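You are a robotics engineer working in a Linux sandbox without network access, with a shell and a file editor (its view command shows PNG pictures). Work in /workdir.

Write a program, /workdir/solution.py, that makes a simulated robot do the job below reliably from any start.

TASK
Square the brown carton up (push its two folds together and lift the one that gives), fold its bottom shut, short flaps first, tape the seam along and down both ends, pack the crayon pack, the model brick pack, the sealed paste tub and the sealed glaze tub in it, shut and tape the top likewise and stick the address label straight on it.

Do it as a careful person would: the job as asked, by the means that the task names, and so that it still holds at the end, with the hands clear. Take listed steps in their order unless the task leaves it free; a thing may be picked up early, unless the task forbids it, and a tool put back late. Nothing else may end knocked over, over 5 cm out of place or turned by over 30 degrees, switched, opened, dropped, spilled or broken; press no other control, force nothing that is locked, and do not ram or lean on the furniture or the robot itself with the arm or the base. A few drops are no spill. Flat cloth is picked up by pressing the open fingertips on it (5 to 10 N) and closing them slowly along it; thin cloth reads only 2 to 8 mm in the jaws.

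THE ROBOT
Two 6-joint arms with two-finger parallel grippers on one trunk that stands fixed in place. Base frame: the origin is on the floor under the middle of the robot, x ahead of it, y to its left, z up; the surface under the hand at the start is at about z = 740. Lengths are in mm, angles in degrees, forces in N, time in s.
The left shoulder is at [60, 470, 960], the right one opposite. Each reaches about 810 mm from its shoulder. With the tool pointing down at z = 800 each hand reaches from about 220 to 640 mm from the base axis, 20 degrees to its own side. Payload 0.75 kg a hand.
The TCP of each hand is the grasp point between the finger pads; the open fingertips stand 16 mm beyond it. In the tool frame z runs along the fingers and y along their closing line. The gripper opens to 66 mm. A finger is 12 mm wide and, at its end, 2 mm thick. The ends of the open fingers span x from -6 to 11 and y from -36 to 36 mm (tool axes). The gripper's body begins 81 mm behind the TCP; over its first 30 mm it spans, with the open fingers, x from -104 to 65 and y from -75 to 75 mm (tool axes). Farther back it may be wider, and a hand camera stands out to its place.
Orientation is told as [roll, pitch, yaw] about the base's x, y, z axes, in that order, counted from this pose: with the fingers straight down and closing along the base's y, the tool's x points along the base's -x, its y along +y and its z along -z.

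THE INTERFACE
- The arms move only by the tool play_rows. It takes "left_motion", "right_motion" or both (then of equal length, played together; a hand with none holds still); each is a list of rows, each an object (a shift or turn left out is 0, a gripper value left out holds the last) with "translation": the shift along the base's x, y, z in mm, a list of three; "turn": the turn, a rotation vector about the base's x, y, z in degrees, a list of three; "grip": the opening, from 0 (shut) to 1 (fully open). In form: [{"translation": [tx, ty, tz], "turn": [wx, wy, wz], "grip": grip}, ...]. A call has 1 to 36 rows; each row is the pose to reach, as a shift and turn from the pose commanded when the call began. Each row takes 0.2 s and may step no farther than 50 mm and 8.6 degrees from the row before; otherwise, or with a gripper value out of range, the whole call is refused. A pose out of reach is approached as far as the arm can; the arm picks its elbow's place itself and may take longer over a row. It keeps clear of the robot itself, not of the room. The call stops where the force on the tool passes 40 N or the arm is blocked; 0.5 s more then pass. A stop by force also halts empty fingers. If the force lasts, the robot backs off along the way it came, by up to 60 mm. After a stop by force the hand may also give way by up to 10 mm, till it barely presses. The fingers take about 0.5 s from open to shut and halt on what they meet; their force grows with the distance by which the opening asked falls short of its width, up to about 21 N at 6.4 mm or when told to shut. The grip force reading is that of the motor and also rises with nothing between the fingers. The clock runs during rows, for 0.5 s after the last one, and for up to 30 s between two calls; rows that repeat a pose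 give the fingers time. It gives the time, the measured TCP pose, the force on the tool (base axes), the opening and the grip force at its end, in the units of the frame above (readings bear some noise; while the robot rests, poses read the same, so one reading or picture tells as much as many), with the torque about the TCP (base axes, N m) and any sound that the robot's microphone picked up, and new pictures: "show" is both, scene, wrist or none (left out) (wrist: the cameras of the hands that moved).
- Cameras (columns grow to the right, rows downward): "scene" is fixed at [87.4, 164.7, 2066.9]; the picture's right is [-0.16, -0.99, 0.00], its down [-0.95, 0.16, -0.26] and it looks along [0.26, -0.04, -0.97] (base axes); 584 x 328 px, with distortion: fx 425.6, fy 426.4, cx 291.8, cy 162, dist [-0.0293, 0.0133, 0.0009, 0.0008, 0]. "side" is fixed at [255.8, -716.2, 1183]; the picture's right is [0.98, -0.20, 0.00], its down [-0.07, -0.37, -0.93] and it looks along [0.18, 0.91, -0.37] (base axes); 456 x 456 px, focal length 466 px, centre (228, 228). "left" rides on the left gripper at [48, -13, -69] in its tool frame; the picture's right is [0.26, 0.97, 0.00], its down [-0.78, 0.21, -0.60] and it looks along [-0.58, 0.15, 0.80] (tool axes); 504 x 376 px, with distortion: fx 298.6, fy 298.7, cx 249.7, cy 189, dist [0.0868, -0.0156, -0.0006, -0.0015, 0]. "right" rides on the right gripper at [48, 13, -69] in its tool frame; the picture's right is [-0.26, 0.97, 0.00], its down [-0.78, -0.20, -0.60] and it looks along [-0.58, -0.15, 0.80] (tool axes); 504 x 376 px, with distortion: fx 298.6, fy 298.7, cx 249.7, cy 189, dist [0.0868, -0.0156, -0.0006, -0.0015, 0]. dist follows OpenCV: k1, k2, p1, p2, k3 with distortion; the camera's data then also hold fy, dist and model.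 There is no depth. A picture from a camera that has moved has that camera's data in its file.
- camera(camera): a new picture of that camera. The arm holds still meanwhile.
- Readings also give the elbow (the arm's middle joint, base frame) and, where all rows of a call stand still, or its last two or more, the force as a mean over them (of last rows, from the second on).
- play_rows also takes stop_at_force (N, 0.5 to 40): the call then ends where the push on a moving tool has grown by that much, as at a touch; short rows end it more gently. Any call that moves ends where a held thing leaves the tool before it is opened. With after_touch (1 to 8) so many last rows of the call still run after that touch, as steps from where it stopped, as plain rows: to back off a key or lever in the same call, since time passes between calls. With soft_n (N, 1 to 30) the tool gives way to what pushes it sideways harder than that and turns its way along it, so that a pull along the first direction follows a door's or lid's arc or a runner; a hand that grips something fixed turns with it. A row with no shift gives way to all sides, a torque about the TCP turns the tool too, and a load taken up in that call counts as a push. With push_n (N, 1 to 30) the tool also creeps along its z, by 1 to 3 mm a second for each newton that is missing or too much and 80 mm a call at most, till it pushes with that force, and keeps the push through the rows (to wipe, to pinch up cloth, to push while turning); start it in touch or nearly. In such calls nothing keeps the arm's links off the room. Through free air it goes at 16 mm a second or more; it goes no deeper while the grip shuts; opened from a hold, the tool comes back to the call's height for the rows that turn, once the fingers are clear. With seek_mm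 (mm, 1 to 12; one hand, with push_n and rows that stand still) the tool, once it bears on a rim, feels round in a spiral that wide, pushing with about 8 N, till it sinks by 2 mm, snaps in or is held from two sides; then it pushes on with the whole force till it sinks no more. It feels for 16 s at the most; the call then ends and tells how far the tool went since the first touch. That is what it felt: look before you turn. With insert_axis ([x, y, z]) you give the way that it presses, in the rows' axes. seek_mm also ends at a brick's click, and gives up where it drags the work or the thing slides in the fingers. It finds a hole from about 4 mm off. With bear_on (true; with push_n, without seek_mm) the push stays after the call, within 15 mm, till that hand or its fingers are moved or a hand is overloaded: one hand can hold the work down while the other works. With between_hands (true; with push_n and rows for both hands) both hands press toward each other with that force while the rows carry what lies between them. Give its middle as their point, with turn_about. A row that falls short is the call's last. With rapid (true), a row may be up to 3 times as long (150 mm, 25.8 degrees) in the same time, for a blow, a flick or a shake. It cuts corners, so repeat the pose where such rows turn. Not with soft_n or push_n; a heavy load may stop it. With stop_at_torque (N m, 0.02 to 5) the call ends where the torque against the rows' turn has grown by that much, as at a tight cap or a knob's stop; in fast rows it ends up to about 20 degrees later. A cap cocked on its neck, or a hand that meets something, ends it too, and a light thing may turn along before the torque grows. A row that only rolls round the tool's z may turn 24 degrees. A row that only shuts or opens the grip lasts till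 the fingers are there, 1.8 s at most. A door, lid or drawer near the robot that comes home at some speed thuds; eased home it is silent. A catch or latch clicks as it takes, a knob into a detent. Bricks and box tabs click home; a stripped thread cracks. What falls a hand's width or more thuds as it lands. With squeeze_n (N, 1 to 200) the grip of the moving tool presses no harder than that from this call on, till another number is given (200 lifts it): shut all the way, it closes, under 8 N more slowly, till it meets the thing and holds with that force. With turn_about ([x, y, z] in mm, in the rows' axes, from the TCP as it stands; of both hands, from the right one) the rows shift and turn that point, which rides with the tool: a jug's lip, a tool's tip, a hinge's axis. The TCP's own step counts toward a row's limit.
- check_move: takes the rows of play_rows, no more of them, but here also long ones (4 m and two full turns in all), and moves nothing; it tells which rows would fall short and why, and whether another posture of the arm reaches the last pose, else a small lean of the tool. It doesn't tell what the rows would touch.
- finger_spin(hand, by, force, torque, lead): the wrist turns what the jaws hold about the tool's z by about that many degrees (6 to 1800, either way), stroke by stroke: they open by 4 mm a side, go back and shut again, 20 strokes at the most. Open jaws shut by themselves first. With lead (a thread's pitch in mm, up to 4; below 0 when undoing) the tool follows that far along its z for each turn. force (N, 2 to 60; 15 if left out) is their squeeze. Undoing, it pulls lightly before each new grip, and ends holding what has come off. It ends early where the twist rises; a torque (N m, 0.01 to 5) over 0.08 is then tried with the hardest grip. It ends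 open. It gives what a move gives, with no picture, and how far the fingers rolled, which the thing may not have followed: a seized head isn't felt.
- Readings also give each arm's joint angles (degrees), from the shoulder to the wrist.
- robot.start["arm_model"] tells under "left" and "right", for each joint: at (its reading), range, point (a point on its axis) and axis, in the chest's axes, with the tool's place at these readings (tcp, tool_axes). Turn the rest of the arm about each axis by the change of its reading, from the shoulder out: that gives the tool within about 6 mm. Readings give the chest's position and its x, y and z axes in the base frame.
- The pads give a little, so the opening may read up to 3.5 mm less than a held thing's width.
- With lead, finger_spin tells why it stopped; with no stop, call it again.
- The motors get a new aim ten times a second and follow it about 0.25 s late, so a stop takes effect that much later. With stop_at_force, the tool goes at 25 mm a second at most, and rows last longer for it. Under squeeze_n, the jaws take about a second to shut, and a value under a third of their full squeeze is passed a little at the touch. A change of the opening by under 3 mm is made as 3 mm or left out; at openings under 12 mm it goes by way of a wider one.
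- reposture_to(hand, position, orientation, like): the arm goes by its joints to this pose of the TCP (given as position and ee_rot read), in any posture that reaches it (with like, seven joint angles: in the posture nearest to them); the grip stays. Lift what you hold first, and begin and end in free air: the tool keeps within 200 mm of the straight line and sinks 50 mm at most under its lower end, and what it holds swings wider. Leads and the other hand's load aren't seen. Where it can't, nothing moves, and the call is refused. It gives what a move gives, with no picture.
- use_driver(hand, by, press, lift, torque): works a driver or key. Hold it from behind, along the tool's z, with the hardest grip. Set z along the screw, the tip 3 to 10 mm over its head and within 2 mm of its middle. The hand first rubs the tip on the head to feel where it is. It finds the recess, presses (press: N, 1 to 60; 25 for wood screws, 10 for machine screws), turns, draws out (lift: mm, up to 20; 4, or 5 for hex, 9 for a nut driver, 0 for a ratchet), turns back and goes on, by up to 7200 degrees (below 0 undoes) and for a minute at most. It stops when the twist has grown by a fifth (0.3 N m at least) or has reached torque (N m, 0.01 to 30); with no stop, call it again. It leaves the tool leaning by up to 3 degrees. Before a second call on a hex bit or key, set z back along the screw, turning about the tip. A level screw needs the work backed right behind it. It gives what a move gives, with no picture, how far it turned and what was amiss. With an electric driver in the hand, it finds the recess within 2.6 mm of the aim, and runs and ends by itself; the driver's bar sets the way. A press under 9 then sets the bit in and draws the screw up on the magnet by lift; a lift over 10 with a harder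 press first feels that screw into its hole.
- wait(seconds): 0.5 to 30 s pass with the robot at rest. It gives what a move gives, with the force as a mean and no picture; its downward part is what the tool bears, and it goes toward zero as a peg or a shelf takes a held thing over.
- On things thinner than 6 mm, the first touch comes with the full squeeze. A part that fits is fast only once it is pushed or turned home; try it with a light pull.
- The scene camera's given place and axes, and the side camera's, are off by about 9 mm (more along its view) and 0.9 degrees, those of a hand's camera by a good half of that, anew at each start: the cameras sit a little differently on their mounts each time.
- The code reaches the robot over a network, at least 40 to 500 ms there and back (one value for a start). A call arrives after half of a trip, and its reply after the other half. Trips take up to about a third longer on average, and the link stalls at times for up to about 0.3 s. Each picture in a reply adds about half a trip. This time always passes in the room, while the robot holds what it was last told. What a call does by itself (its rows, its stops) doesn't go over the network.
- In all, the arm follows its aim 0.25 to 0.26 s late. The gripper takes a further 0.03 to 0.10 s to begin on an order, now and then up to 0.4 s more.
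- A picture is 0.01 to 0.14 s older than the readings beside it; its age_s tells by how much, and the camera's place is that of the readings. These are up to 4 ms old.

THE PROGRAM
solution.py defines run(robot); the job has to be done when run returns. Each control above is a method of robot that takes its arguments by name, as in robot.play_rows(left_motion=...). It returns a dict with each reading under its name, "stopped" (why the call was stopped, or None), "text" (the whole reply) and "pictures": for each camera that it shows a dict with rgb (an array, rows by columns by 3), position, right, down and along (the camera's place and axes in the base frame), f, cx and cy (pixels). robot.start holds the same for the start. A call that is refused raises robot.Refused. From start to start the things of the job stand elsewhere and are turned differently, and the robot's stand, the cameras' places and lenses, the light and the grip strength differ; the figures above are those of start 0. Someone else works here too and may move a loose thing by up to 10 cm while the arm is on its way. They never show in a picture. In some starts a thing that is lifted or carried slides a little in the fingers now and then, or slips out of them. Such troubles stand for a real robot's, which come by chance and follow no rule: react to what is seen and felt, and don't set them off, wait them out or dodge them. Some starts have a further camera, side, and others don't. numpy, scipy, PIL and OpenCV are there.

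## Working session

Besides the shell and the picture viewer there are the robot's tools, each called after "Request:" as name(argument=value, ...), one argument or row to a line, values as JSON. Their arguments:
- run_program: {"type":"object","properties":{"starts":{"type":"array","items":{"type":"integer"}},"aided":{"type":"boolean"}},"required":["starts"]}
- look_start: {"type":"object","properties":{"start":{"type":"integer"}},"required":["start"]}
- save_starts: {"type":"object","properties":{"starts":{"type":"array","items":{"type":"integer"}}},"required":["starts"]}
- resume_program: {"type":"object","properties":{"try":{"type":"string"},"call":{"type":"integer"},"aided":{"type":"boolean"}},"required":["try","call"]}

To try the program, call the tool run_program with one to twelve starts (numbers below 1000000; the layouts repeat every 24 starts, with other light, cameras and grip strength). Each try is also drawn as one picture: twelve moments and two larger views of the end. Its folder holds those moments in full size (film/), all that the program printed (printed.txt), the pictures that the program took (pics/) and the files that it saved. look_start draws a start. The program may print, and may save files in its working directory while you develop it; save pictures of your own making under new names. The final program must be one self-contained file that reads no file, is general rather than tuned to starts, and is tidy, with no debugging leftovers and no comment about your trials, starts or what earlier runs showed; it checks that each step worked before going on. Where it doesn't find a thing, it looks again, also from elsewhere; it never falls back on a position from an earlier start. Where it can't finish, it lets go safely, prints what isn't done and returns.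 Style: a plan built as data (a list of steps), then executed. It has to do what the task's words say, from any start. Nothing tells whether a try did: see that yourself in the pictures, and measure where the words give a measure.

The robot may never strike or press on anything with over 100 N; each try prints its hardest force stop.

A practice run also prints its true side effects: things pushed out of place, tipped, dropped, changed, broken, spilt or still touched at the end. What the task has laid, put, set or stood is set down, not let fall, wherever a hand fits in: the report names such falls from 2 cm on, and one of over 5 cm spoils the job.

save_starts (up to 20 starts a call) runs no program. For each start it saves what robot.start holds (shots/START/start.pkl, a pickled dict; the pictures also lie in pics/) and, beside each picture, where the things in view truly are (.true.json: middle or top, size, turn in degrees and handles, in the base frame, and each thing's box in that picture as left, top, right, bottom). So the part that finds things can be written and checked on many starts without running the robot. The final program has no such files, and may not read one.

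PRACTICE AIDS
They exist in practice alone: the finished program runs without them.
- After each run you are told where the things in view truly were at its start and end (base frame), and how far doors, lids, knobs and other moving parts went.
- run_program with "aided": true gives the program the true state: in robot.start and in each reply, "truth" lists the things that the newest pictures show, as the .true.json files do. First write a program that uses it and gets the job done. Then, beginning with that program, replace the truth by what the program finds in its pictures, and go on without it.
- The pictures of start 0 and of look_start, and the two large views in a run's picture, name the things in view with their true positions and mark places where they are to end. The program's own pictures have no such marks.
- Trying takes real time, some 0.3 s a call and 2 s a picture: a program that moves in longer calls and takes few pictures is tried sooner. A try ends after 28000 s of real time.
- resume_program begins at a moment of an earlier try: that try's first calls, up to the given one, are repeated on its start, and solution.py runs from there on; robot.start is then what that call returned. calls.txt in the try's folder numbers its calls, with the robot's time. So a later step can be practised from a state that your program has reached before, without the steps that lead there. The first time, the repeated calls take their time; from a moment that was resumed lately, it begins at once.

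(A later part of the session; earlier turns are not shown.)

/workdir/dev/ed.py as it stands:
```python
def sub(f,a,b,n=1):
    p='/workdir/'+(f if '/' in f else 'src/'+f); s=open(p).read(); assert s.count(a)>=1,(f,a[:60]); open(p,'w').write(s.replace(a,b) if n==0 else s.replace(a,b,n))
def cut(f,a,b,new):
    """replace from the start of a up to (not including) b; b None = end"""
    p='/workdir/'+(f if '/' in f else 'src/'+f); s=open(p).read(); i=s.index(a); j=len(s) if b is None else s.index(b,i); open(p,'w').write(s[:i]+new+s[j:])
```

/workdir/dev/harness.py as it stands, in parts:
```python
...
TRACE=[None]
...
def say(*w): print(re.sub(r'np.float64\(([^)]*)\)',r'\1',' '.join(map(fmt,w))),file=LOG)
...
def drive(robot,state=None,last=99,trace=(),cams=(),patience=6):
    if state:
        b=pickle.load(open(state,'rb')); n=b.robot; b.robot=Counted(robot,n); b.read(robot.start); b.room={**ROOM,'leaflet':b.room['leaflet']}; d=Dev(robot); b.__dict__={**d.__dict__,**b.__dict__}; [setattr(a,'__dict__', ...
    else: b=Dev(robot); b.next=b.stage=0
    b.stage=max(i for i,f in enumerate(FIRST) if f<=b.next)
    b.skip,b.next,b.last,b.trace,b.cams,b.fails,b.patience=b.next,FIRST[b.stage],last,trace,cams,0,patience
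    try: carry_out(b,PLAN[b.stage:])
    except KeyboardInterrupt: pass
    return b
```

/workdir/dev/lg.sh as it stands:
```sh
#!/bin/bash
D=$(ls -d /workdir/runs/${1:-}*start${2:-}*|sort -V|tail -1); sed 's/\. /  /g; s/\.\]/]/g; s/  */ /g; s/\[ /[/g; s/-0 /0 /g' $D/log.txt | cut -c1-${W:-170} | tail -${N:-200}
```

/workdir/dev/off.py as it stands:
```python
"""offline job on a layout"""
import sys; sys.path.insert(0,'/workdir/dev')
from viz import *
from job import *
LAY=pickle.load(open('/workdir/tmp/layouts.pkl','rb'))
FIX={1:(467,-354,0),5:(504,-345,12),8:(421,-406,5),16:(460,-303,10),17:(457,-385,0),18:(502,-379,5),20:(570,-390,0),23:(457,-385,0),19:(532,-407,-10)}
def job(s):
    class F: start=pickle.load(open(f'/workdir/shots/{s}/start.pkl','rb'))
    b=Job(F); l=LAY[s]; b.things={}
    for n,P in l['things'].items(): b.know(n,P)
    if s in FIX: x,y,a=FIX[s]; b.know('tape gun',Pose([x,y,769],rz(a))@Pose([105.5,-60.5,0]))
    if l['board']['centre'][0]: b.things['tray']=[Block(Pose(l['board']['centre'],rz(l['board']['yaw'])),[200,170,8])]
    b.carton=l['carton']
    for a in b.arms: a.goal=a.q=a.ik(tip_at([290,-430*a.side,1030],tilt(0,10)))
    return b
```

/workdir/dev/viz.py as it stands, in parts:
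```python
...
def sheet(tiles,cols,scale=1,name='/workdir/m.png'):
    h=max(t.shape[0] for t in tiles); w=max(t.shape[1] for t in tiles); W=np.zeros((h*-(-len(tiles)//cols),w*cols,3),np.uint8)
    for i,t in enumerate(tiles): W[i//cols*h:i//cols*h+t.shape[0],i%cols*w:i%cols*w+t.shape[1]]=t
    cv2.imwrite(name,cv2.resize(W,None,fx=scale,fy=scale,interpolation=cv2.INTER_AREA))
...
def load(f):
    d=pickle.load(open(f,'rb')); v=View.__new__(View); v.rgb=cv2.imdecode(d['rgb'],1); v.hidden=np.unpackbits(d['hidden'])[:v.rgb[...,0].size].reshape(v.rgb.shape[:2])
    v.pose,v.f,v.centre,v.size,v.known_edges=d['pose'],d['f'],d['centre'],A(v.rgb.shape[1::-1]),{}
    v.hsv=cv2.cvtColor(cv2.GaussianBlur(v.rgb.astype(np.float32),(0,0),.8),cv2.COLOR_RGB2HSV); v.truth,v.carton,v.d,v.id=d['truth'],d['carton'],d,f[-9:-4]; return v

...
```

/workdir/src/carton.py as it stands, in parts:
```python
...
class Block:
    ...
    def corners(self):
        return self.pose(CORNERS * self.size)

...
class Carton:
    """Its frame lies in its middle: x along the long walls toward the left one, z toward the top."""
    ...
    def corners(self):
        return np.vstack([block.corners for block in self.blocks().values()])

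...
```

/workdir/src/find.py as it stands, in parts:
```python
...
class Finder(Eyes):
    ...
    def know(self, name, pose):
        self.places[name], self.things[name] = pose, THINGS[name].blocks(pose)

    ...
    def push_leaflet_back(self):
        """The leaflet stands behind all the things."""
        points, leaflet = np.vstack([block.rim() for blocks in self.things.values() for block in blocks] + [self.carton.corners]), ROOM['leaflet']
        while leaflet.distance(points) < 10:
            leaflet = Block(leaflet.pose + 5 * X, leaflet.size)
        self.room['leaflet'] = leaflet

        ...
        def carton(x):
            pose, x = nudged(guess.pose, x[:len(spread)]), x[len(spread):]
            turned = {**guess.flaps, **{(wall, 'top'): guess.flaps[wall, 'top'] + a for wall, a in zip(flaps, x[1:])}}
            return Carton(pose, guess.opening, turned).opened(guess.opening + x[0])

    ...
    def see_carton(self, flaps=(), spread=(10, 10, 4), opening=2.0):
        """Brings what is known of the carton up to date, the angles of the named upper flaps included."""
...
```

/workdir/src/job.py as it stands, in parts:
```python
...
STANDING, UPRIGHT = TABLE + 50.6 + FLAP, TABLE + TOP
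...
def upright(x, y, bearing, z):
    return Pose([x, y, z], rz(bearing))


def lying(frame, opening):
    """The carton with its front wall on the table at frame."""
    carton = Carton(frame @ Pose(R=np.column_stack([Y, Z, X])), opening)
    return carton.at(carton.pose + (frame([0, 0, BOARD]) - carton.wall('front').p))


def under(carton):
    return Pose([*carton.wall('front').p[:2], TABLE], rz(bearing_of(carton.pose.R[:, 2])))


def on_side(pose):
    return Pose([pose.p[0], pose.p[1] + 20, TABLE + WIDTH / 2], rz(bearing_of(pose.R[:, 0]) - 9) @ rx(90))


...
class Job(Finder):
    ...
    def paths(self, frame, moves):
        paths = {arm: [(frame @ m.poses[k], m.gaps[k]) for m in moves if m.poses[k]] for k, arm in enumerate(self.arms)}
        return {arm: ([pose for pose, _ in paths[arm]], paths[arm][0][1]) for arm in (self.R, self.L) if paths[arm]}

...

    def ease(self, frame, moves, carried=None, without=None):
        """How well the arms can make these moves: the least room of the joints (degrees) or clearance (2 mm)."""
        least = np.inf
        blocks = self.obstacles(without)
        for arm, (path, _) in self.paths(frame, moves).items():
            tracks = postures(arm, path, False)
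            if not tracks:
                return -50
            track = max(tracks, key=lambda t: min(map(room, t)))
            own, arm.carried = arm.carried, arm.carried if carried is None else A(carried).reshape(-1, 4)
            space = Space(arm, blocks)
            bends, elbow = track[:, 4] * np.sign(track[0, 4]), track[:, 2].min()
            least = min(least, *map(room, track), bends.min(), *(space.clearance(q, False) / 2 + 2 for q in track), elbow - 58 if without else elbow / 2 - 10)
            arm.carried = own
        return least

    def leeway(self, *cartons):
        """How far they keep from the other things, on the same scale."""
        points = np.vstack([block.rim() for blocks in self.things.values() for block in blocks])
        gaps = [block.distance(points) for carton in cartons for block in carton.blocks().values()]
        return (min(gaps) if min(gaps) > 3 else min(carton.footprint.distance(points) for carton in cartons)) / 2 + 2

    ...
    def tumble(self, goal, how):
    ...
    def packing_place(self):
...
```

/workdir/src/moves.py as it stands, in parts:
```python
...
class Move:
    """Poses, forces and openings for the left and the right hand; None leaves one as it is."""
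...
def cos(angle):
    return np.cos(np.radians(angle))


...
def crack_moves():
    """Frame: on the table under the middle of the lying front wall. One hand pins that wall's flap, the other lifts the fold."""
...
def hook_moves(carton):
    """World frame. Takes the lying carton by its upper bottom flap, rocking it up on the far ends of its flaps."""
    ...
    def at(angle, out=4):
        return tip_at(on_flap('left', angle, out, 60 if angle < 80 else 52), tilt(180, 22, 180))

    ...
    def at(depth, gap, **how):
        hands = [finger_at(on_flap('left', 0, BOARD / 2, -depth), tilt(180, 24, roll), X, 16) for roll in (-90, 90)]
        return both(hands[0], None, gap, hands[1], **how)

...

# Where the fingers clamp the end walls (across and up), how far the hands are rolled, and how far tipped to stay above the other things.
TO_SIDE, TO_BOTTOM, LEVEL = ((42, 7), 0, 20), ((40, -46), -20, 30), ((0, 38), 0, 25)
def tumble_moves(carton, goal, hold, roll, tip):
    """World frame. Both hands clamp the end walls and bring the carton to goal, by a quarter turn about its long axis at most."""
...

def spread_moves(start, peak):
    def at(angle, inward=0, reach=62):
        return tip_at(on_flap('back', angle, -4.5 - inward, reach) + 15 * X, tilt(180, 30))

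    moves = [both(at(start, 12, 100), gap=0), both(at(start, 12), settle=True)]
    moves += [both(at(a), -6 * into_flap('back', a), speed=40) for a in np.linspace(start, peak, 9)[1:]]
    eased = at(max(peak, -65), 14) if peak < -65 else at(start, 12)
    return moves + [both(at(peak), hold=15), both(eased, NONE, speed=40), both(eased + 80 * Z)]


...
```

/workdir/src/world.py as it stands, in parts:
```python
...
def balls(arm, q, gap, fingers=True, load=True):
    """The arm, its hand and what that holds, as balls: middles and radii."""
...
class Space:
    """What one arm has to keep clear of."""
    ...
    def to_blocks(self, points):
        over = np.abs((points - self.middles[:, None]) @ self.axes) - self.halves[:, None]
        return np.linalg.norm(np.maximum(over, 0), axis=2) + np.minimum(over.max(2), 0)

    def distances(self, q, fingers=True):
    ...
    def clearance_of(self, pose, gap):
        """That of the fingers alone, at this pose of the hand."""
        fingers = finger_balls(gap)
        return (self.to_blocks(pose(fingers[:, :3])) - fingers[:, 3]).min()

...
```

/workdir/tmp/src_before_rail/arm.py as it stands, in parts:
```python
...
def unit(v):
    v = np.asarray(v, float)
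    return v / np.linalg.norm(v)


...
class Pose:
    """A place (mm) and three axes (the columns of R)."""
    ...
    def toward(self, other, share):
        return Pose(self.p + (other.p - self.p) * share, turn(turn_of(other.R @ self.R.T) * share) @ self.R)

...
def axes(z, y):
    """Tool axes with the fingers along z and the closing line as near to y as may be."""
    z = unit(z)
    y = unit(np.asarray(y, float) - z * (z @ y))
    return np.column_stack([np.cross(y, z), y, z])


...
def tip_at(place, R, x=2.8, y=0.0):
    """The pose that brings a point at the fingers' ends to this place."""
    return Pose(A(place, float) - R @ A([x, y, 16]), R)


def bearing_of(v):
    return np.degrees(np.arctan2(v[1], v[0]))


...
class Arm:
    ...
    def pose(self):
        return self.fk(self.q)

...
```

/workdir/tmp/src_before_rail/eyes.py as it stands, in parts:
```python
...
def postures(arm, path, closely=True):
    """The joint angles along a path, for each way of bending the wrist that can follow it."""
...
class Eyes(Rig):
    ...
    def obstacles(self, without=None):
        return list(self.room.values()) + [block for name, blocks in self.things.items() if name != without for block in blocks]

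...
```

```bash
cd /workdir; cat > tmp/a1.py <<'E'
import sys; sys.path.insert(0,'/workdir/dev')
from harness import *
import glob
for run,calls in (('112_start258',range(114,123)),):
    b=pickle.load(open(glob.glob(f'runs/{run}/s03_*.pkl')[0],'rb'))
    print(run,b.places['tape gun'].p,bearing_of(b.places['tape gun'].R[:,0]),b.tr['red tape gun'],under(b.carton).p)
    T=np.loadtxt(f'runs/{run}/track.txt')
    names=list(b.room)+[n for n,bl in b.things.items() for _ in bl]
    for r in T:
        if r[0] in calls and r[1]>0:
            q=r[3:9]; sp=Space(b.R,b.obstacles(),gap=66); d=sp.distances(q,False); k=np.argsort(d)[:3]
            pts,rad=balls(b.R,q,66,False); D=sp.to_blocks(pts)-rad; i=D[k[0]].argmin()
            print(r[0],q.round(),r[9:15].round(1),[(names[j],d[j].round()) for j in k],i,pts[i].round(),b.R.fk(q).p.round())
    for y in (-48,-30,-10,10):
      for x in (478,490):
        frame=Pose([x,y,TABLE]); print(x,y,round(b.leeway(lying(frame,2),lying(frame,110))),round(b.ease(frame,sum(crack_moves(),[]))),round(b.ease(Pose(),hook_moves(lying(frame,55)))))
E
python3 tmp/a1.py; ls runs/112_start258/v*; python3 - <<'E'
import sys; sys.path.insert(0,'/workdir/dev')
from harness import *
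v=load('runs/112_start258/v0125s.pkl'); a=cv2.imread(sorted(glob.glob('runs/112_start258/film/*'))[-1])
sheet([cv2.resize(a,None,fx=1.5,fy=1.5,interpolation=cv2.INTER_CUBIC)],1)
E
```

```text
112_start258 [ 567.5 -479.6  769. ] -24.36881375589079 {'name': 'red tape gun', 'centre': [457.0, -376.0, 769.0], 'size': [307.0, 125.0, 58.0], 'yaw': -24.0, 'tilt': 0, 'foot_top_z': [740.0, 798.0], 'handles': [[364.0, -354.0, 769.0]]} [479.1 -48.  740. ]
115.0 [ 12.   4. 137.  69.  32. -23.] [ 0.1 -0.1 -0.  -0.1 -0.1 -0.3] [('tape gun', np.float64(104.0)), ('tape gun', np.float64(125.0)), ('tape gun', np.float64(125.0))] 10 [ 324. -390.  889.] [ 383. -300.  871.]
120.0 [ 12.  19. 138.  96.  30. -55.] [ 0.4 -0.6  0.   0.2  0.4  0.1] [('tape gun', np.float64(36.0)), ('tape gun', np.float64(61.0)), ('tape gun', np.float64(63.0))] 0 [ 340. -386.  833.] [ 383. -300.  796.]
121.0 [ 13.  21. 138. 101.  31. -60.] [ 0.8 -1.8 -0.5 -0.2  0.5  0.1] [('tape gun', np.float64(25.0)), ('tape gun', np.float64(48.0)), ('tape gun', np.float64(51.0))] 0 [ 340. -384.  820.] [ 383. -298.  783.]
478 -48 10 5 20
490 -48 10 5 19
478 -30 19 3 20
490 -30 19 2 19
478 -10 19 2 19
490 -10 19 2 18
478 10 10 3 19
490 10 9 3 18
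runs/112_start258/v0008s.pkl
runs/112_start258/v0072s.pkl
runs/112_start258/v0073s.pkl
runs/112_start258/v0074s.pkl
runs/112_start258/v0077r.pkl
runs/112_start258/v0080r.pkl
runs/112_start258/v0083l.pkl
runs/112_start258/v0086r.pkl
runs/112_start258/v0087s.pkl
runs/112_start258/v0109l.pkl
runs/112_start258/v0113r.pkl
runs/112_start258/v0114s.pkl
runs/112_start258/v0125s.pkl
runs/112_start258/v0137l.pkl
runs/112_start258/v0141r.pkl
runs/112_start258/v0142s.pkl
runs/112_start258/v0145l.pkl
runs/112_start258/v0148r.pkl
runs/112_start258/v0149s.pkl
runs/112_start258/v0160s.pkl
runs/112_start258/v0172l.pkl
runs/112_start258/v0176r.pkl
runs/112_start258/v0177s.pkl
runs/112_start258/v0180l.pkl
runs/112_start258/v0183r.pkl
runs/112_start258/v0184s.pkl
runs/112_start258/v0195s.pkl
```

View /workdir/m.png

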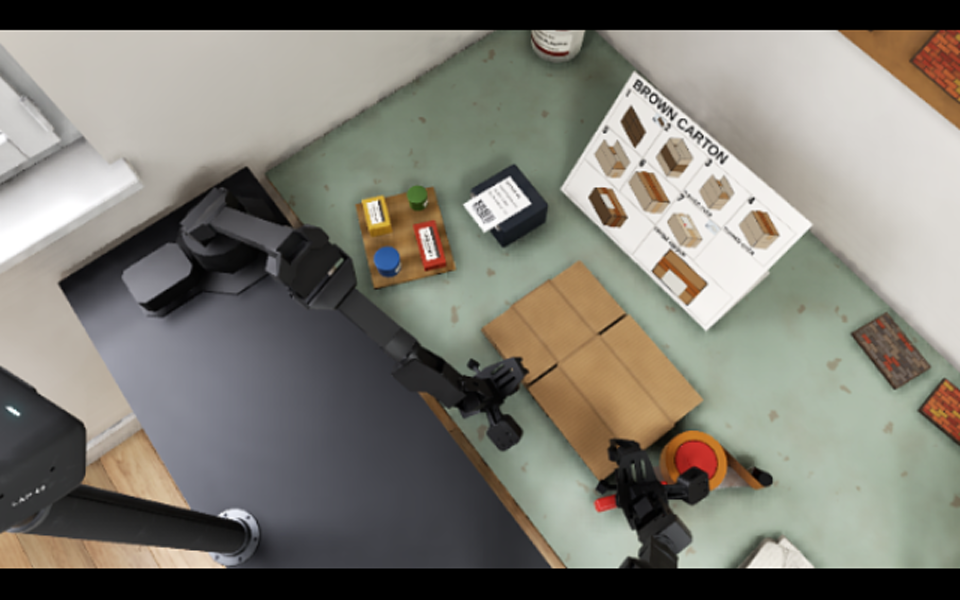

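```bash
cd /workdir; python3 - <<'E'
import sys; sys.path.insert(0,'dev')
from ed import *
cut('job.py',"    def ease(self","    def leeway",'''    def ease(self, frame, moves, carried=None, without=None):
        """How well the arms can make these moves: the least room of the joints (degrees) or clearance (2 mm)."""
        least = np.inf
        blocks = self.obstacles(without)
        for arm, (path, gap) in self.paths(frame, moves).items():
            tracks = postures(arm, path, False)
            if not tracks:
                return -50
            track = max(tracks, key=lambda t: min(map(room, t)))
            own, arm.carried = arm.carried, arm.carried if carried is None else A(carried).reshape(-1, 4)
            space, things = Space(arm, blocks), Space(arm, blocks[len(self.room):])
            clearance = min(*(space.clearance(q, False) for q in track), *(things.clearance_of(pose, gap or 0) for pose in path))
            bends, elbow = track[:, 4] * np.sign(track[0, 4]), track[:, 2].min()
            least = min(least, *map(room, track), bends.min(), clearance / 2 + 2, elbow - 58 if without else elbow / 2 - 10)
            arm.carried = own
        return least

''')
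cut('moves.py','# Where the fingers clamp','def spread_moves','''def tumble_moves(carton, goal, hold, roll=0):
    """World frame. Both hands clamp the end walls at hold and bring the carton to goal, by a quarter turn about its long axis at most.

    The fingertips only grip while they point nearly straight at the card."""
    up = unit((carton.pose.R[2] + goal.R[2]) * [0, 1, 1])
    way = -1 if up[1] < -.5 else 1
    up, hold = rx(way * roll) @ up, (way * hold[0], hold[1])

    def clamp(pose, out=0, force=0, **how):
        hands = []
        for end in (1, -1):
            R = axes(-end * X * cos(9) - up * cos(81), np.cross(up, X))
            hands.append(pose @ tip_at([end * (LENGTH / 2 + out), *hold], R @ rz(180 * (R[:, 0] @ up > 0)), 7.7))
        return Move(hands, (-force * pose.R[:, 0], force * pose.R[:, 0]), (50, 50), **how)

    middle = Pose([0, *hold])
    poses = [(carton.pose @ middle).toward(goal @ middle, share) @ middle.inv() for share in np.linspace(0, 1, 7)]
    poses = [pose + max(0, TABLE + 11 - carton.at(pose).corners[:, 2].min()) * Z for pose in poses]
    moves = [clamp(carton.pose, 25), clamp(carton.pose, 3, settle=True), clamp(carton.pose, 0, 7, speed=20)]
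    return moves + [clamp(pose, 0, 7) for pose in poses] + [clamp(goal + -Z, 0, 7, speed=25), clamp(goal, 25, speed=30)]


''')
E
cat > tmp/a3.py <<'E'
import sys; sys.path.insert(0,'/workdir/dev')
from off import *
def per(b,moves):
    out=[]
    for k,arm in enumerate(b.arms):
        path=[m.poses[k] for m in moves]; T=postures(arm,path,False)
        if not T: out.append((-99,-99)); continue
        t=max(T,key=lambda t:min(map(room,t))); sp=Space(arm,b.obstacles(),gap=50)
        out.append((min(min(map(room,t)),(t[:,4]*np.sign(t[0,4])).min()),min(sp.clearance(q) for q in t)))
    return out
C=[(35,-40,0),(35,-60,0),(35,-75,0),(35,-60,-15),(35,-70,-15),(35,-70,-25),(45,-70,-20),(20,-70,-15)]
print(C)
for s in range(24):
    b=job(s)
    if any(n not in b.places for n in THINGS): continue
    b.push_leaflet_back()
    W=upright(415,-127,113,STANDING) if s!=16 else upright(412,-115,115,STANDING)
    c=Carton(W); c.set(WALLS,90); half=on_side(W); goal=upright(352,-6,95,UPRIGHT)@Pose(R=rx(180))
    r=[per(b,tumble_moves(c.at(half),goal,(y,z),ro)) for y,z,ro in C]
    r1=[per(b,tumble_moves(c,half,h,ro)) for h,ro in (((35,0),0),((45,0),0),((45,0),-15),((45,-20),-15))]
    print('%2d'%s,'L',*['%4d'%x[0][1] for x in r],' R',*['%4d'%x[1][1] for x in r],' first L',*['%3d'%x[0][1] for x in r1],'R',*['%3d'%x[1][1] for x in r1])
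print('room L',*['%4d'%x[0][0] for x in r],' R',*['%4d'%x[1][0] for x in r],[ (round(x[0][0]),round(x[1][0])) for x in r1])
E
python3 tmp/a3.py
```

```text
[(35, -40, 0), (35, -60, 0), (35, -75, 0), (35, -60, -15), (35, -70, -15), (35, -70, -25), (45, -70, -20), (20, -70, -15)]
 0 L    0   20   21   26   19   13   22   11  R    0    8   13    4    5   -2   11   -4  first L  30  21  15  -1 R   5  15  13   3
 1 L    8   17   21   25   19   13   22   11  R   12   12   12    5    5   -1   12   -9  first L  30  21  15  -1 R  11  19   6 -12
 2 L   -4   15   21   27   19   13   22   11  R   41   52   54   45   46   39   48   31  first L  30  21  15  -1 R  39  41  35  26
 3 L   10   28   21   27   19   13   22   11  R   37   49   47   45   44   39   47   31  first L  19  21  15  -1 R   8  18  31  12
 4 L   10   30   21   27   19   13   22   11  R   40   38   35   40   40   38   46   27  first L  18  21  15  -1 R  31  31  19   0
 5 L   -2    6   13    6   15   13   18   11  R   13   21   22   11   11    7   16    5  first L  27  21  15  -1 R   4  14  18  -1
 6 L    3   22   21   19   19   13   22   11  R   16   24   32   25   29   31   38   20  first L  30  21  15  -1 R  14  24   9   1
 7 L    0   19   21   24   19   13   22   11  R   17   21   25    4    7   -1   12    0  first L  24  21  15  -1 R   7  17  18  -1
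 8 L    8   19   21   23   19   13   22   11  R    7   11   12   -2    3   -2    3    0  first L  30  21  15  -1 R  19  19   6 -13
 9 L    8   27   21   25   19   13   22   11  R   24   24   24   28   29   26   37   14  first L  15  21  15  -1 R  10  19  19   3
10 L   -5   14   21   22   19   13   22   11  R   18   17   17    4    4   -1   11   -9  first L  30  21  15  -1 R   4  14  18  -1
11 L    6   25   21   24   19   13   22   11  R   16   24   32   25   29   30   38   19  first L  30  21  15  -1 R   7  17  20  10
12 L    0   19   21   27   19   13   22   11  R   17   17   18    4    4   -2   11   -9  first L  23  21  15  -1 R   4  14  18   0
13 L   -5    2    5    2   12   13   17   11  R   14   20   26   21   25   26   34   14  first L  23  21  15  -1 R  13  23   7  -3
14 L   -1    4    8    5   15   13   20   11  R   12   12   12   17   15   14   20    2  first L  30  21  15  -1 R  12  19   6 -13
15 L    7   25   21   23   19   13   22   11  R   41   54   54   45   45   39   52   30  first L  28  21  15  -1 R   7  17  33  16
16 L    3   21   11   16    9    2   13    0  R   -5    6   12    4    4   -2   11  -10  first L  21  12  11  -7 R   7  16   6  -3
17 L    1   21   21   19   19   13   22   11  R   12   12   12   17   17   18   23    2  first L  30  21  15  -1 R  12  19   6 -13
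18 L   20   22   21   27   19   13   22   11  R   14   20   29   21   24   23   28   14  first L  30  21  15  -1 R   7  17  18   3
19 L    6   19   21   27   19   13   22   11  R   27   23   20   16   12   12   18    7  first L  20  21  15  -1 R  16  23  21   6
20 L    0   19   21   24   19   13   22   11  R   34   36   42   26   28   24   30   26  first L  30  21  15  -1 R  12  20  22   7
21 L    0   16   21   27   19   13   22   11  R   23   25   24   17   26   14   25   14  first L  22  21  15  -1 R   8  17  18  -1
22 L    2   20   21   25   19   13   22   11  R   12   12   13   17   15   14   20    2  first L  26  21  15  -1 R  12  19   6 -13
23 L    2   20   21   25   19   13   22   11  R   12   12   12   17   17   18   23    2  first L  26  21  15  -1 R  12  19   6 -13
room L   27   28   28   30   30   30   31   28  R   17   17   18   16   16   15   16   17 [(28, 9), (29, 9), (31, 10), (28, 10)]
```

```bash
cd /workdir; python3 - <<'E'
import sys; sys.path.insert(0,'dev')
from ed import *
sub('moves.py',"def tumble_moves(","""# Where the fingers clamp the end walls (across and up) and how far the hands are rolled: so they stay above the other things.
TO_SIDE, TO_BOTTOM, LEVEL = ((43, 0), 0), ((45, -70), -20), ((0, 34), 0)


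def tumble_moves(""")
sub('moves.py',"hold, roll=0):","hold, roll):")
sub('dev/harness.py',"b.room={**ROOM,","[b.know(k,P) for k,P in list(b.places.items()) if k in b.things]; b.room={**ROOM,")
E
cat > solution.py <<'E'
import sys; sys.path.insert(0,'/workdir/dev')
from harness import *
import job as J, moves as M
def run(robot):
    b=drive(robot,'/workdir/runs/112_start253/s16_466.pkl',15)
    TRACE[:]=[True]
    half=on_side(b.carton.pose); b.tumble(half,TO_SIDE); b.see_carton()
    goal=b.packing_place()@Pose(R=rx(180)); say(goal.p)
    def weak(k):
        def f(*a):
            ms=M.tumble_moves(*a)
            for m in ms: m.push=tuple(p*k for p in m.push)
            return ms
        J.tumble_moves=f
    for k,to,how in ((1,goal,TO_BOTTOM),(.6,half,TO_BOTTOM),(1,goal,((42,-56),-10)),(.6,half,((42,-56),-10))):
        say('variant',k,how); weak(k); b.tumble(to,how); b.see_carton()
E
```

```text
(no output)
```

Request:
resume_program(
  try="112_start253",
  call=466,
  aided=true,
)

```text
start 253: the program ran to its end; ended at 1455 s after 227 calls; force stops 0; side effects: none; picture: runs/113_start253/film.png
truly, at the start (base frame, mm): crayon pack middle [298.0, 271.0, 758.0], turned -89.0 degrees; brown carton inside top [304.0, -44.0, 818.0], turned -65.0 degrees; model brick pack middle [389.0, 183.0, 765.0], turned -89.0 degrees; sealed paste tub middle [388.0, 293.0, 768.0], turned -89.0 degrees; sealed glaze tub middle [300.0, 163.0, 767.0], turned -89.0 degrees; address label middle [494.0, 231.0, 815.0], turned -96.0 degrees; brown carton left bottom flap middle [253.0, -29.0, 748.0], turned to 0.0 degrees (shut 90.0, open 0.0); brown carton front bottom flap middle [264.0, -62.0, 742.0], turned to 0.0 degrees (shut 90.0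, open 0.0); brown carton left wall middle [330.0, 7.0, 748.0], turned to 2.0 degrees (shut 90.0, open 0.0); brown carton back bottom flap middle [327.0, -198.0, 751.0], turned to 0.0 degrees (shut 90.0, open 0.0); order parts board middle [344.0, 232.0, 744.0], turned -89.0 degrees; label feeder middle [520.0, 228.0, 777.0], turned -96.0 degrees; brown carton back wall middle [407.0, -161.0, 751.0], turned to 178.0 degrees (shut 90.0, open 0.0); brown carton left top flap middle [407.0, 42.0, 748.0], turned to 0.0 degrees (shut 90.0, open 0.0); brown carton right bottom flap middle [345.0, -229.0, 744.0], turned to -0.0 degrees (shut 90.0, open 0.0); brown carton front top flap middle [426.0, 12.0, 742.0], turned to 0.0 degrees (shut 90.0, open 0.0)
truly, at the end (base frame, mm): brown carton middle [407.0, -100.0, 895.0], turned -81.0 degrees; crayon pack middle [298.0, 271.0, 758.0], turned -89.0 degrees; brown carton inside top [451.0, -93.0, 819.0], turned -81.0 degrees; model brick pack middle [389.0, 183.0, 765.0], turned -89.0 degrees; sealed paste tub middle [388.0, 293.0, 768.0], turned -89.0 degrees; sealed glaze tub middle [300.0, 163.0, 767.0], turned -89.0 degrees; address label middle [494.0, 231.0, 815.0], turned -96.0 degrees; brown carton front top flap middle [319.0, -114.0, 895.0], turned to 0.4 degrees (shut 90.0, open 0.0); brown carton left top flap middle [306.0, -7.0, 818.0], turned to 1.5 degrees (shut 90.0, open 0.0); brown carton right top flap middle [341.0, -226.0, 819.0], turned to 1.5 degrees (shut 90.0, open 0.0); brown carton left wall middle [389.0, 7.0, 818.0], turned to 87.6 degrees (shut 90.0, open 0.0); brown carton right wall middle [425.0, -213.0, 818.0], turned to 87.6 degrees (shut 90.0, open 0.0); brown carton left bottom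 flap middle [442.0, -23.0, 820.0], turned to 89.7 degrees (shut 90.0, open 0.0); brown carton front bottom flap middle [457.0, -92.0, 857.0], turned to 90.0 degrees (shut 90.0, open 0.0); brown carton right bottom flap middle [465.0, -168.0, 817.0], turned to 89.7 degrees (shut 90.0, open 0.0); brown carton back top flap middle [320.0, -120.0, 742.0], turned to 0.7 degrees (shut 90.0, open 0.0)
truly, parts that move: brown carton left bottom flap turns from 90 (shut) to 0 (open) degrees: 0 at the start, 0 to 153.7 on the way, 89.7 at the end; brown carton front bottom flap turns from 90 (shut) to 0 (open) degrees: 0 at the start, -7.8 to 90.4 on the way, 90 at the end; brown carton left wall turns from 90 (shut) to 0 (open) degrees: 2 at the start, 2 to 135 on the way, 87.6 at the end; brown carton back bottom flap turns from 90 (shut) to 0 (open) degrees: 0 at the start, -4.3 to 90.4 on the way, 89.6 at the end; brown carton back wall turns from 90 (shut) to 0 (open) degrees: 178 at the start, 45 to 178 on the way, 92.4 at the end; brown carton left top flap turns from 90 (shut) to 0 (open) degrees: 0 at the start, -0.2 to 6.6 on the way, 1.5 at the end; brown carton right bottom flap turns from 90 (shut) to 0 (open) degrees: -0 at the start, -0 to 156.2 on the way, 89.7 at the end; brown carton front top flap turns from 90 (shut) to 0 (open) degrees: 0 at the start, 0 to 3.3 on the way, 0.4 at the end
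```

```bash
cd /workdir; W=150 N=999 dev/lg.sh 113 253 | cut -c1-130 | grep -v "TEXT"
```

```text
 478 l[116 46 3][-1 3 3] g50 r[-116 46 3][0 0 -0] g50 c [-3 -1 -0] [0 0 0] 92 [92 92 90 90]
 480 l[113 46 3][1 5 3] g50 r[-113 46 3][-2 -1 1] g50 c [-2 0 1] [0 0 1] 92 [92 92 90 90]
 482 l[113 46 14][0 4 2] g50 r[-113 46 14][-3 -1 0] g50 c [-3 -1 10] [0 0 1] 92 [92 92 90 90]
 484 l[116 35 46][0 4 5] g50 r[-109 40 42][-3 0 -0] g50 c [0 -5 22] [21 -1 -0] 92 [92 92 90 90]
 486 l[119 22 66][0 3 2] g50 r[-106 33 59][-2 0 -1] g50 c [3 -6 28] [35 -2 -2] 92 [92 92 90 90]
 488 l[121 9 72][1 2 4] g50 r[-103 27 64][-1 1 -1] g50 c [7 -6 26] [50 -4 -2] 92 [92 92 90 90]
 490 l[124 -4 64][2 2 1] g50 r[-100 21 57][-1 0 0] g50 c [10 -3 13] [65 -4 -4] 92 [92 92 90 90]
 492 l[127 -16 42][1 2 1] g50 r[-96 14 38][-2 0 -1] g50 c [13 0 -10] [80 -6 -4] 92 [91 91 90 90]
 494 l[129 -28 9][1 2 0] g50 r[-93 7 9][-2 -1 -0] g50 c [17 4 -40] [-85 5 -6] 88 [0 1 -1 0]
 496 l[129 -28 -3][0 -1 7] g50 r[-93 7 -3][-3 -3 4] g49 c [16 2 -44] [-85 6 -6] 88 [0 1 -1 0]
 498 l[138 46 3][-2 6 -1] g50 r[-138 46 3][0 -1 -1] g50 c [-3 0 -9] [0 2 -0] 92 [91 91 90 90]
 carton 0504l [398 -103 818] 103 open 93 [90 90 90 90] share 0.81/489 err [0.1 0.2 0.3 -0.1 0.1 0 ] 0 [91 91 90 90]
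[345.1 -6.1 792.3]
variant 1 ((45, -70), -20)
 525 l[116 47 -74][0 -2 1] g50 r[-116 47 -74][0 -1 0] g50 c [-1 0 -1] [0 0 -0] 92 [91 91 90 90]
 527 l[113 47 -74][0 0 1] g50 r[-113 47 -74][2 -1 -0] g50 c [-2 1 -1] [0 0 0] 92 [91 91 90 90]
 529 l[113 58 -74][-2 1 2] g50 r[-113 58 -74][1 -1 0] g50 c [-3 6 -7] [6 0 1] 92 [91 91 90 90]
 531 l[129 89 -57][-2 3 -1] g50 r[-96 86 -62][1 -1 0] g50 c [15 21 -10] [21 0 2] 92 [90 90 90 90]
 533 l[146 109 -40][-2 5 0] g50 r[-79 104 -49][1 -2 -0] g50 c [34 30 -14] [36 -1 4] 92 [90 90 90 90]
 535 l[162 116 -22][-1 3 -2] g50 r[-62 110 -36][2 -2 -1] g50 c [52 30 -22] [51 -2 5] 92 [90 90 90 90]
 537 l[179 109 -4][-1 1 -1] g50 r[-45 104 -23][2 -1 -1] g50 c [68 23 -27] [65 -3 5] 92 [90 90 90 90]
 539 l[195 90 14][-2 2 -1] g50 r[-28 87 -10][1 -2 -0] g50 c [86 11 -31] [79 -4 6] 92 [90 90 90 90]
 541 l[212 59 31][-2 1 -2] g50 r[-11 59 3][1 -2 -1] g50 c [103 -18 -25] [86 -5 7] 92 [90 90 90 90]
 543 l[212 47 31][-2 0 -0] g50 r[-11 47 3][1 0 0] g50 c [103 -25 -29] [-90 -6 -5] 88 [7 8 1 0]
 545 l[138 47 -74][-2 3 -3] g50 r[-138 47 -74][0 0 1] g50 c [-2 -2 -0] [0 0 1] 92 [90 90 90 90]
 carton 0550l [344 -9 792] 96 open 92 [90 90 90 90] share 0.68/566 err [0.7 -0.4 0.4 -0.1 0 0 ] 0 [90 90 90 90]
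variant 0.60 ((45, -70), -20)
 571 l[116 47 -74][0 -1 1] g50 r[-116 47 -74][1 0 1] g50 c [0 -1 -0] [0 0 0] 92 [90 90 90 90]
 573 l[113 47 -74][1 0 1] g50 r[-113 47 -74][2 0 1] g50 c [-2 0 -0] [0 0 0] 92 [90 90 90 90]
 575 l[113 47 -85][0 0 0] g50 r[-113 47 -85][2 1 1] g50 c [-2 5 -6] [-4 0 0] 92 [90 90 90 90]
 577 l[95 34 -115][0 -1 0] g50 r[-130 37 -113][2 1 1] g50 c [-19 17 -25] [-21 1 -1] 92 [90 90 90 90]
 579 l[78 21 -134][0 0 -1] g50 r[-147 28 -130][2 1 2] g50 c [-33 36 -41] [-39 3 -1] 92 [90 90 90 90]
 581 l[61 7 -140][0 1 -1] g50 r[-164 18 -136][1 1 1] g50 c [-49 47 -53] [-54 3 -1] 92 [90 90 90 90]
 583 l[44 -6 -134][0 1 -1] g50 r[-181 9 -130][1 0 0] g50 c [-67 38 -52] [-57 3 -2] 92 [90 90 90 90]
 585 l[27 -19 -115][0 1 0] g50 r[-198 0 -112][2 -1 1] g50 c [-83 44 -45] [-71 3 -3] 92 [90 90 90 90]
 587 l[9 -31 -84][1 -3 0] g50 r[-215 -10 -84][2 -1 1] g50 c [-97 47 -31] [-85 5 -4] 92 [90 90 90 90]
 589 l[9 -31 -72][0 -1 -1] g50 r[-215 -10 -72][2 1 -1] g50 c [-98 54 -26] [-90 4 -4] 92 [90 90 90 90]
 591 l[138 47 -74][-2 2 -2] g50 r[-138 47 -74][1 1 1] g50 c [-2 0 -0] [0 0 -0] 92 [90 90 90 90]
 carton 0596l [407 -100 818] 101 open 93 [90 90 90 90] share 0.79/479 err [0.2 0.5 0.4 -0.1 0.1 0 ] 0 [90 90 90 90]
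variant 1 ((42, -56), -10)
 615 l[116 45 -60][0 0 1] g50 r[-116 45 -60][-1 -1 -1] g50 c [-2 0 -0] [0 0 -0] 92 [90 90 90 90]
 617 l[113 45 -60][1 0 3] g50 r[-113 45 -60][-1 -1 -2] g50 c [-4 0 1] [0 -1 -0] 92 [90 90 90 90]
 619 l[113 56 -60][-1 2 4] g50 r[-113 56 -60][-3 -2 -0] g50 c [-5 11 2] [0 -1 1] 92 [90 90 90 90]
 621 l[129 82 -48][-1 3 2] g50 r[-96 80 -51][-3 -1 1] g50 c [13 23 -3] [15 0 2] 92 [90 90 90 90]
 623 l[146 98 -36][-1 3 1] g50 r[-79 95 -43][-2 -1 0] g50 c [31 29 -10] [30 -1 3] 92 [90 90 90 90]
 625 l[162 102 -24][0 2 -0] g50 r[-62 98 -34][-2 -1 -2] g50 c [48 27 -20] [45 -1 3] 92 [90 90 90 90]
 627 l[179 94 -12][0 0 1] g50 r[-46 90 -26][-2 -1 -0] g50 c [65 18 -27] [60 -2 3] 92 [90 90 90 90]
 629 l[195 75 0][1 -2 0] g50 r[-29 72 -17][-1 -1 -0] g50 c [83 2 -36] [74 -3 4] 92 [90 90 90 90]
 631 l[212 45 12][1 -1 1] g50 r[-12 45 -8][-1 0 -1] g50 c [101 -19 -40] [86 -4 5] 92 [90 90 90 90]
 633 l[212 33 12][1 2 2] g50 r[-12 33 -8][-1 2 -0] g50 c [102 -24 -42] [90 -4 5] 92 [90 90 90 90]
 635 l[138 45 -60][-1 2 -1] g50 r[-138 45 -60][0 -2 0] g50 c [-3 -3 -0] [0 0 1] 92 [90 90 90 90]
 carton 0641l [343 -9 792] 96 open 92 [90 90 90 90] share 0.68/566 err [1 0.4 0.5 -0.5 0 -0.2] 0 [90 90 90 90]
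variant 0.60 ((42, -56), -10)
 661 l[116 45 -60][1 -2 0] g50 r[-116 45 -60][0 0 -1] g50 c [-1 0 -1] [0 0 1] 92 [90 90 90 90]
 663 l[113 45 -60][1 1 -0] g50 r[-113 45 -60][0 0 -1] g50 c [-2 1 -1] [0 0 1] 92 [90 90 90 90]
 665 l[113 45 -71][1 1 -1] g50 r[-113 45 -71][-1 0 -0] g50 c [-1 6 -6] [-5 0 1] 92 [90 90 90 90]
 667 l[96 35 -101][2 2 -2] g50 r[-129 38 -98][0 1 -0] g50 c [-17 19 -26] [-21 1 1] 92 [90 90 90 90]
 669 l[79 24 -120][2 3 -1] g50 r[-146 31 -116][0 0 -1] g50 c [-34 37 -40] [-41 1 0] 92 [90 90 90 90]
 671 l[62 14 -128][1 4 -3] g50 r[-163 24 -124][0 0 -0] g50 c [-48 54 -53] [-59 3 1] 92 [90 90 90 90]
 673 l[45 3 -124][1 3 -0] g50 r[-180 18 -121][-1 1 -0] g50 c [-66 58 -57] [-70 3 -1] 92 [90 90 90 90]
 675 l[27 -7 -109][2 0 1] g50 r[-197 11 -106][0 -2 0] g50 c [-82 42 -46] [-69 3 -2] 92 [90 90 90 90]
 677 l[10 -16 -82][3 3 0] g50 r[-214 5 -82][1 -2 -2] g50 c [-98 47 -33] [-83 3 -2] 92 [90 90 90 90]
 679 l[10 -16 -70][2 4 0] g50 r[-214 5 -70][0 0 -2] g50 c [-100 56 -27] [-89 3 -3] 92 [90 90 90 90]
 681 l[138 45 -60][-1 4 1] g50 r[-138 45 -60][0 2 0] g50 c [-3 0 -1] [0 -2 -0] 92 [90 90 90 90]
 carton 0687l [406 -102 818] 99 open 93 [90 90 90 90] share 0.78/476 err [0.2 0.2 0.4 -0.1 0.1 0 ] 0 [90 90 90 90]
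```

```bash
cd /workdir; python3 - <<'E'
import sys; sys.path.insert(0,'dev')
from ed import *
sub('moves.py',"""# Where the fingers clamp the end walls (across and up) and how far the hands are rolled: so they stay above the other things.
TO_SIDE, TO_BOTTOM, LEVEL = ((43, 0), 0), ((45, -70), -20), ((0, 34), 0)""","""# Where the fingers clamp the carton's ends (across and up), how far the hands are rolled to stay above the other things, and the force.
TO_SIDE, TO_BOTTOM, LEVEL = ((43, 0), 0, 10), ((45, -70), -20, 8), ((0, 34), 0, 12)""")
sub('moves.py',"hold, roll):","hold, roll, press):")
sub('moves.py',"clamp(carton.pose, 0, 7, speed=20)","clamp(carton.pose, 0, press, speed=20)")
sub('moves.py',"[clamp(pose, 0, 7) for pose in poses] + [clamp(goal + -Z, 0, 7, speed=25)","[clamp(pose, 0, press) for pose in poses] + [clamp(goal + -Z, 0, press, speed=25)")
E
cat > tmp/a1.py <<'E'
import sys; sys.path.insert(0,'/workdir/dev')
from harness import *
import glob
b=pickle.load(open(glob.glob(f'runs/112_start258/s03_*.pkl')[0],'rb'))
names=list(b.room)+[n for n,bl in b.things.items() for _ in bl]
def why(frame,moves):
    out=[]
    for arm,(path,gap) in b.paths(frame,moves).items():
        T=postures(arm,path,False)
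        if not T: out.append('none'); continue
        t=max(T,key=lambda t:min(map(room,t))); sp=Space(arm,b.obstacles()); th=Space(arm,b.obstacles()[len(b.room):]); D=A([sp.distances(q,False) for q in t]).min(0)
        out.append('%s room %.0f bend %.0f elbow %.0f body %.0f %s fing %.0f'%(arm.name,min(map(room,t)),(t[:,4]*np.sign(t[0,4])).min(),t[:,2].min(),D.min(),names[D.argmin()],min(th.clearance_of(p,gap) for p in path)))
    return out
for y in (-48,-30,-10,10,30):
  for x in (478,495):
    frame=Pose([x,y,TABLE]); print(x,y,round(b.leeway(lying(frame,2),lying(frame,110))),why(frame,sum(crack_moves(),[])))
E
python3 tmp/a1.py
```

```text
478 -48 10 ['right room 41 bend 20 elbow 114 body 8 tape gun fing -20', 'left room 10 bend 51 elbow 61 body 6 bench fing 226']
495 -48 10 ['right room 45 bend 22 elbow 111 body 7 tape gun fing -15', 'left room 9 bend 50 elbow 58 body 11 table fing 226']
478 -30 19 ['right room 42 bend 20 elbow 111 body 1 tape gun fing -15', 'left room 13 bend 48 elbow 68 body 6 bench fing 229']
495 -30 19 ['right room 44 bend 21 elbow 108 body 1 tape gun fing -13', 'left room 13 bend 48 elbow 66 body 11 table fing 223']
478 -10 19 ['right room 43 bend 20 elbow 107 body 1 tape gun fing -4', 'left room 17 bend 45 elbow 75 body 6 bench fing 210']
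495 -10 19 ['right room 44 bend 21 elbow 104 body 1 tape gun fing -3', 'left room 16 bend 45 elbow 73 body 11 table fing 204']
478 10 10 ['right room 44 bend 20 elbow 104 body 2 tape gun fing 5', 'left room 19 bend 43 elbow 82 body 6 bench fing 191']
495 10 9 ['right room 43 bend 22 elbow 101 body 2 tape gun fing 11', 'left room 19 bend 42 elbow 80 body 11 table fing 185']
478 30 -12 ['right room 44 bend 19 elbow 100 body 6 tape gun fing 22', 'left room 22 bend 40 elbow 88 body 6 bench fing 172']
495 30 -12 ['right room 42 bend 21 elbow 97 body 11 tape gun fing 28', 'left room 21 bend 40 elbow 86 body 11 table fing 167']
```

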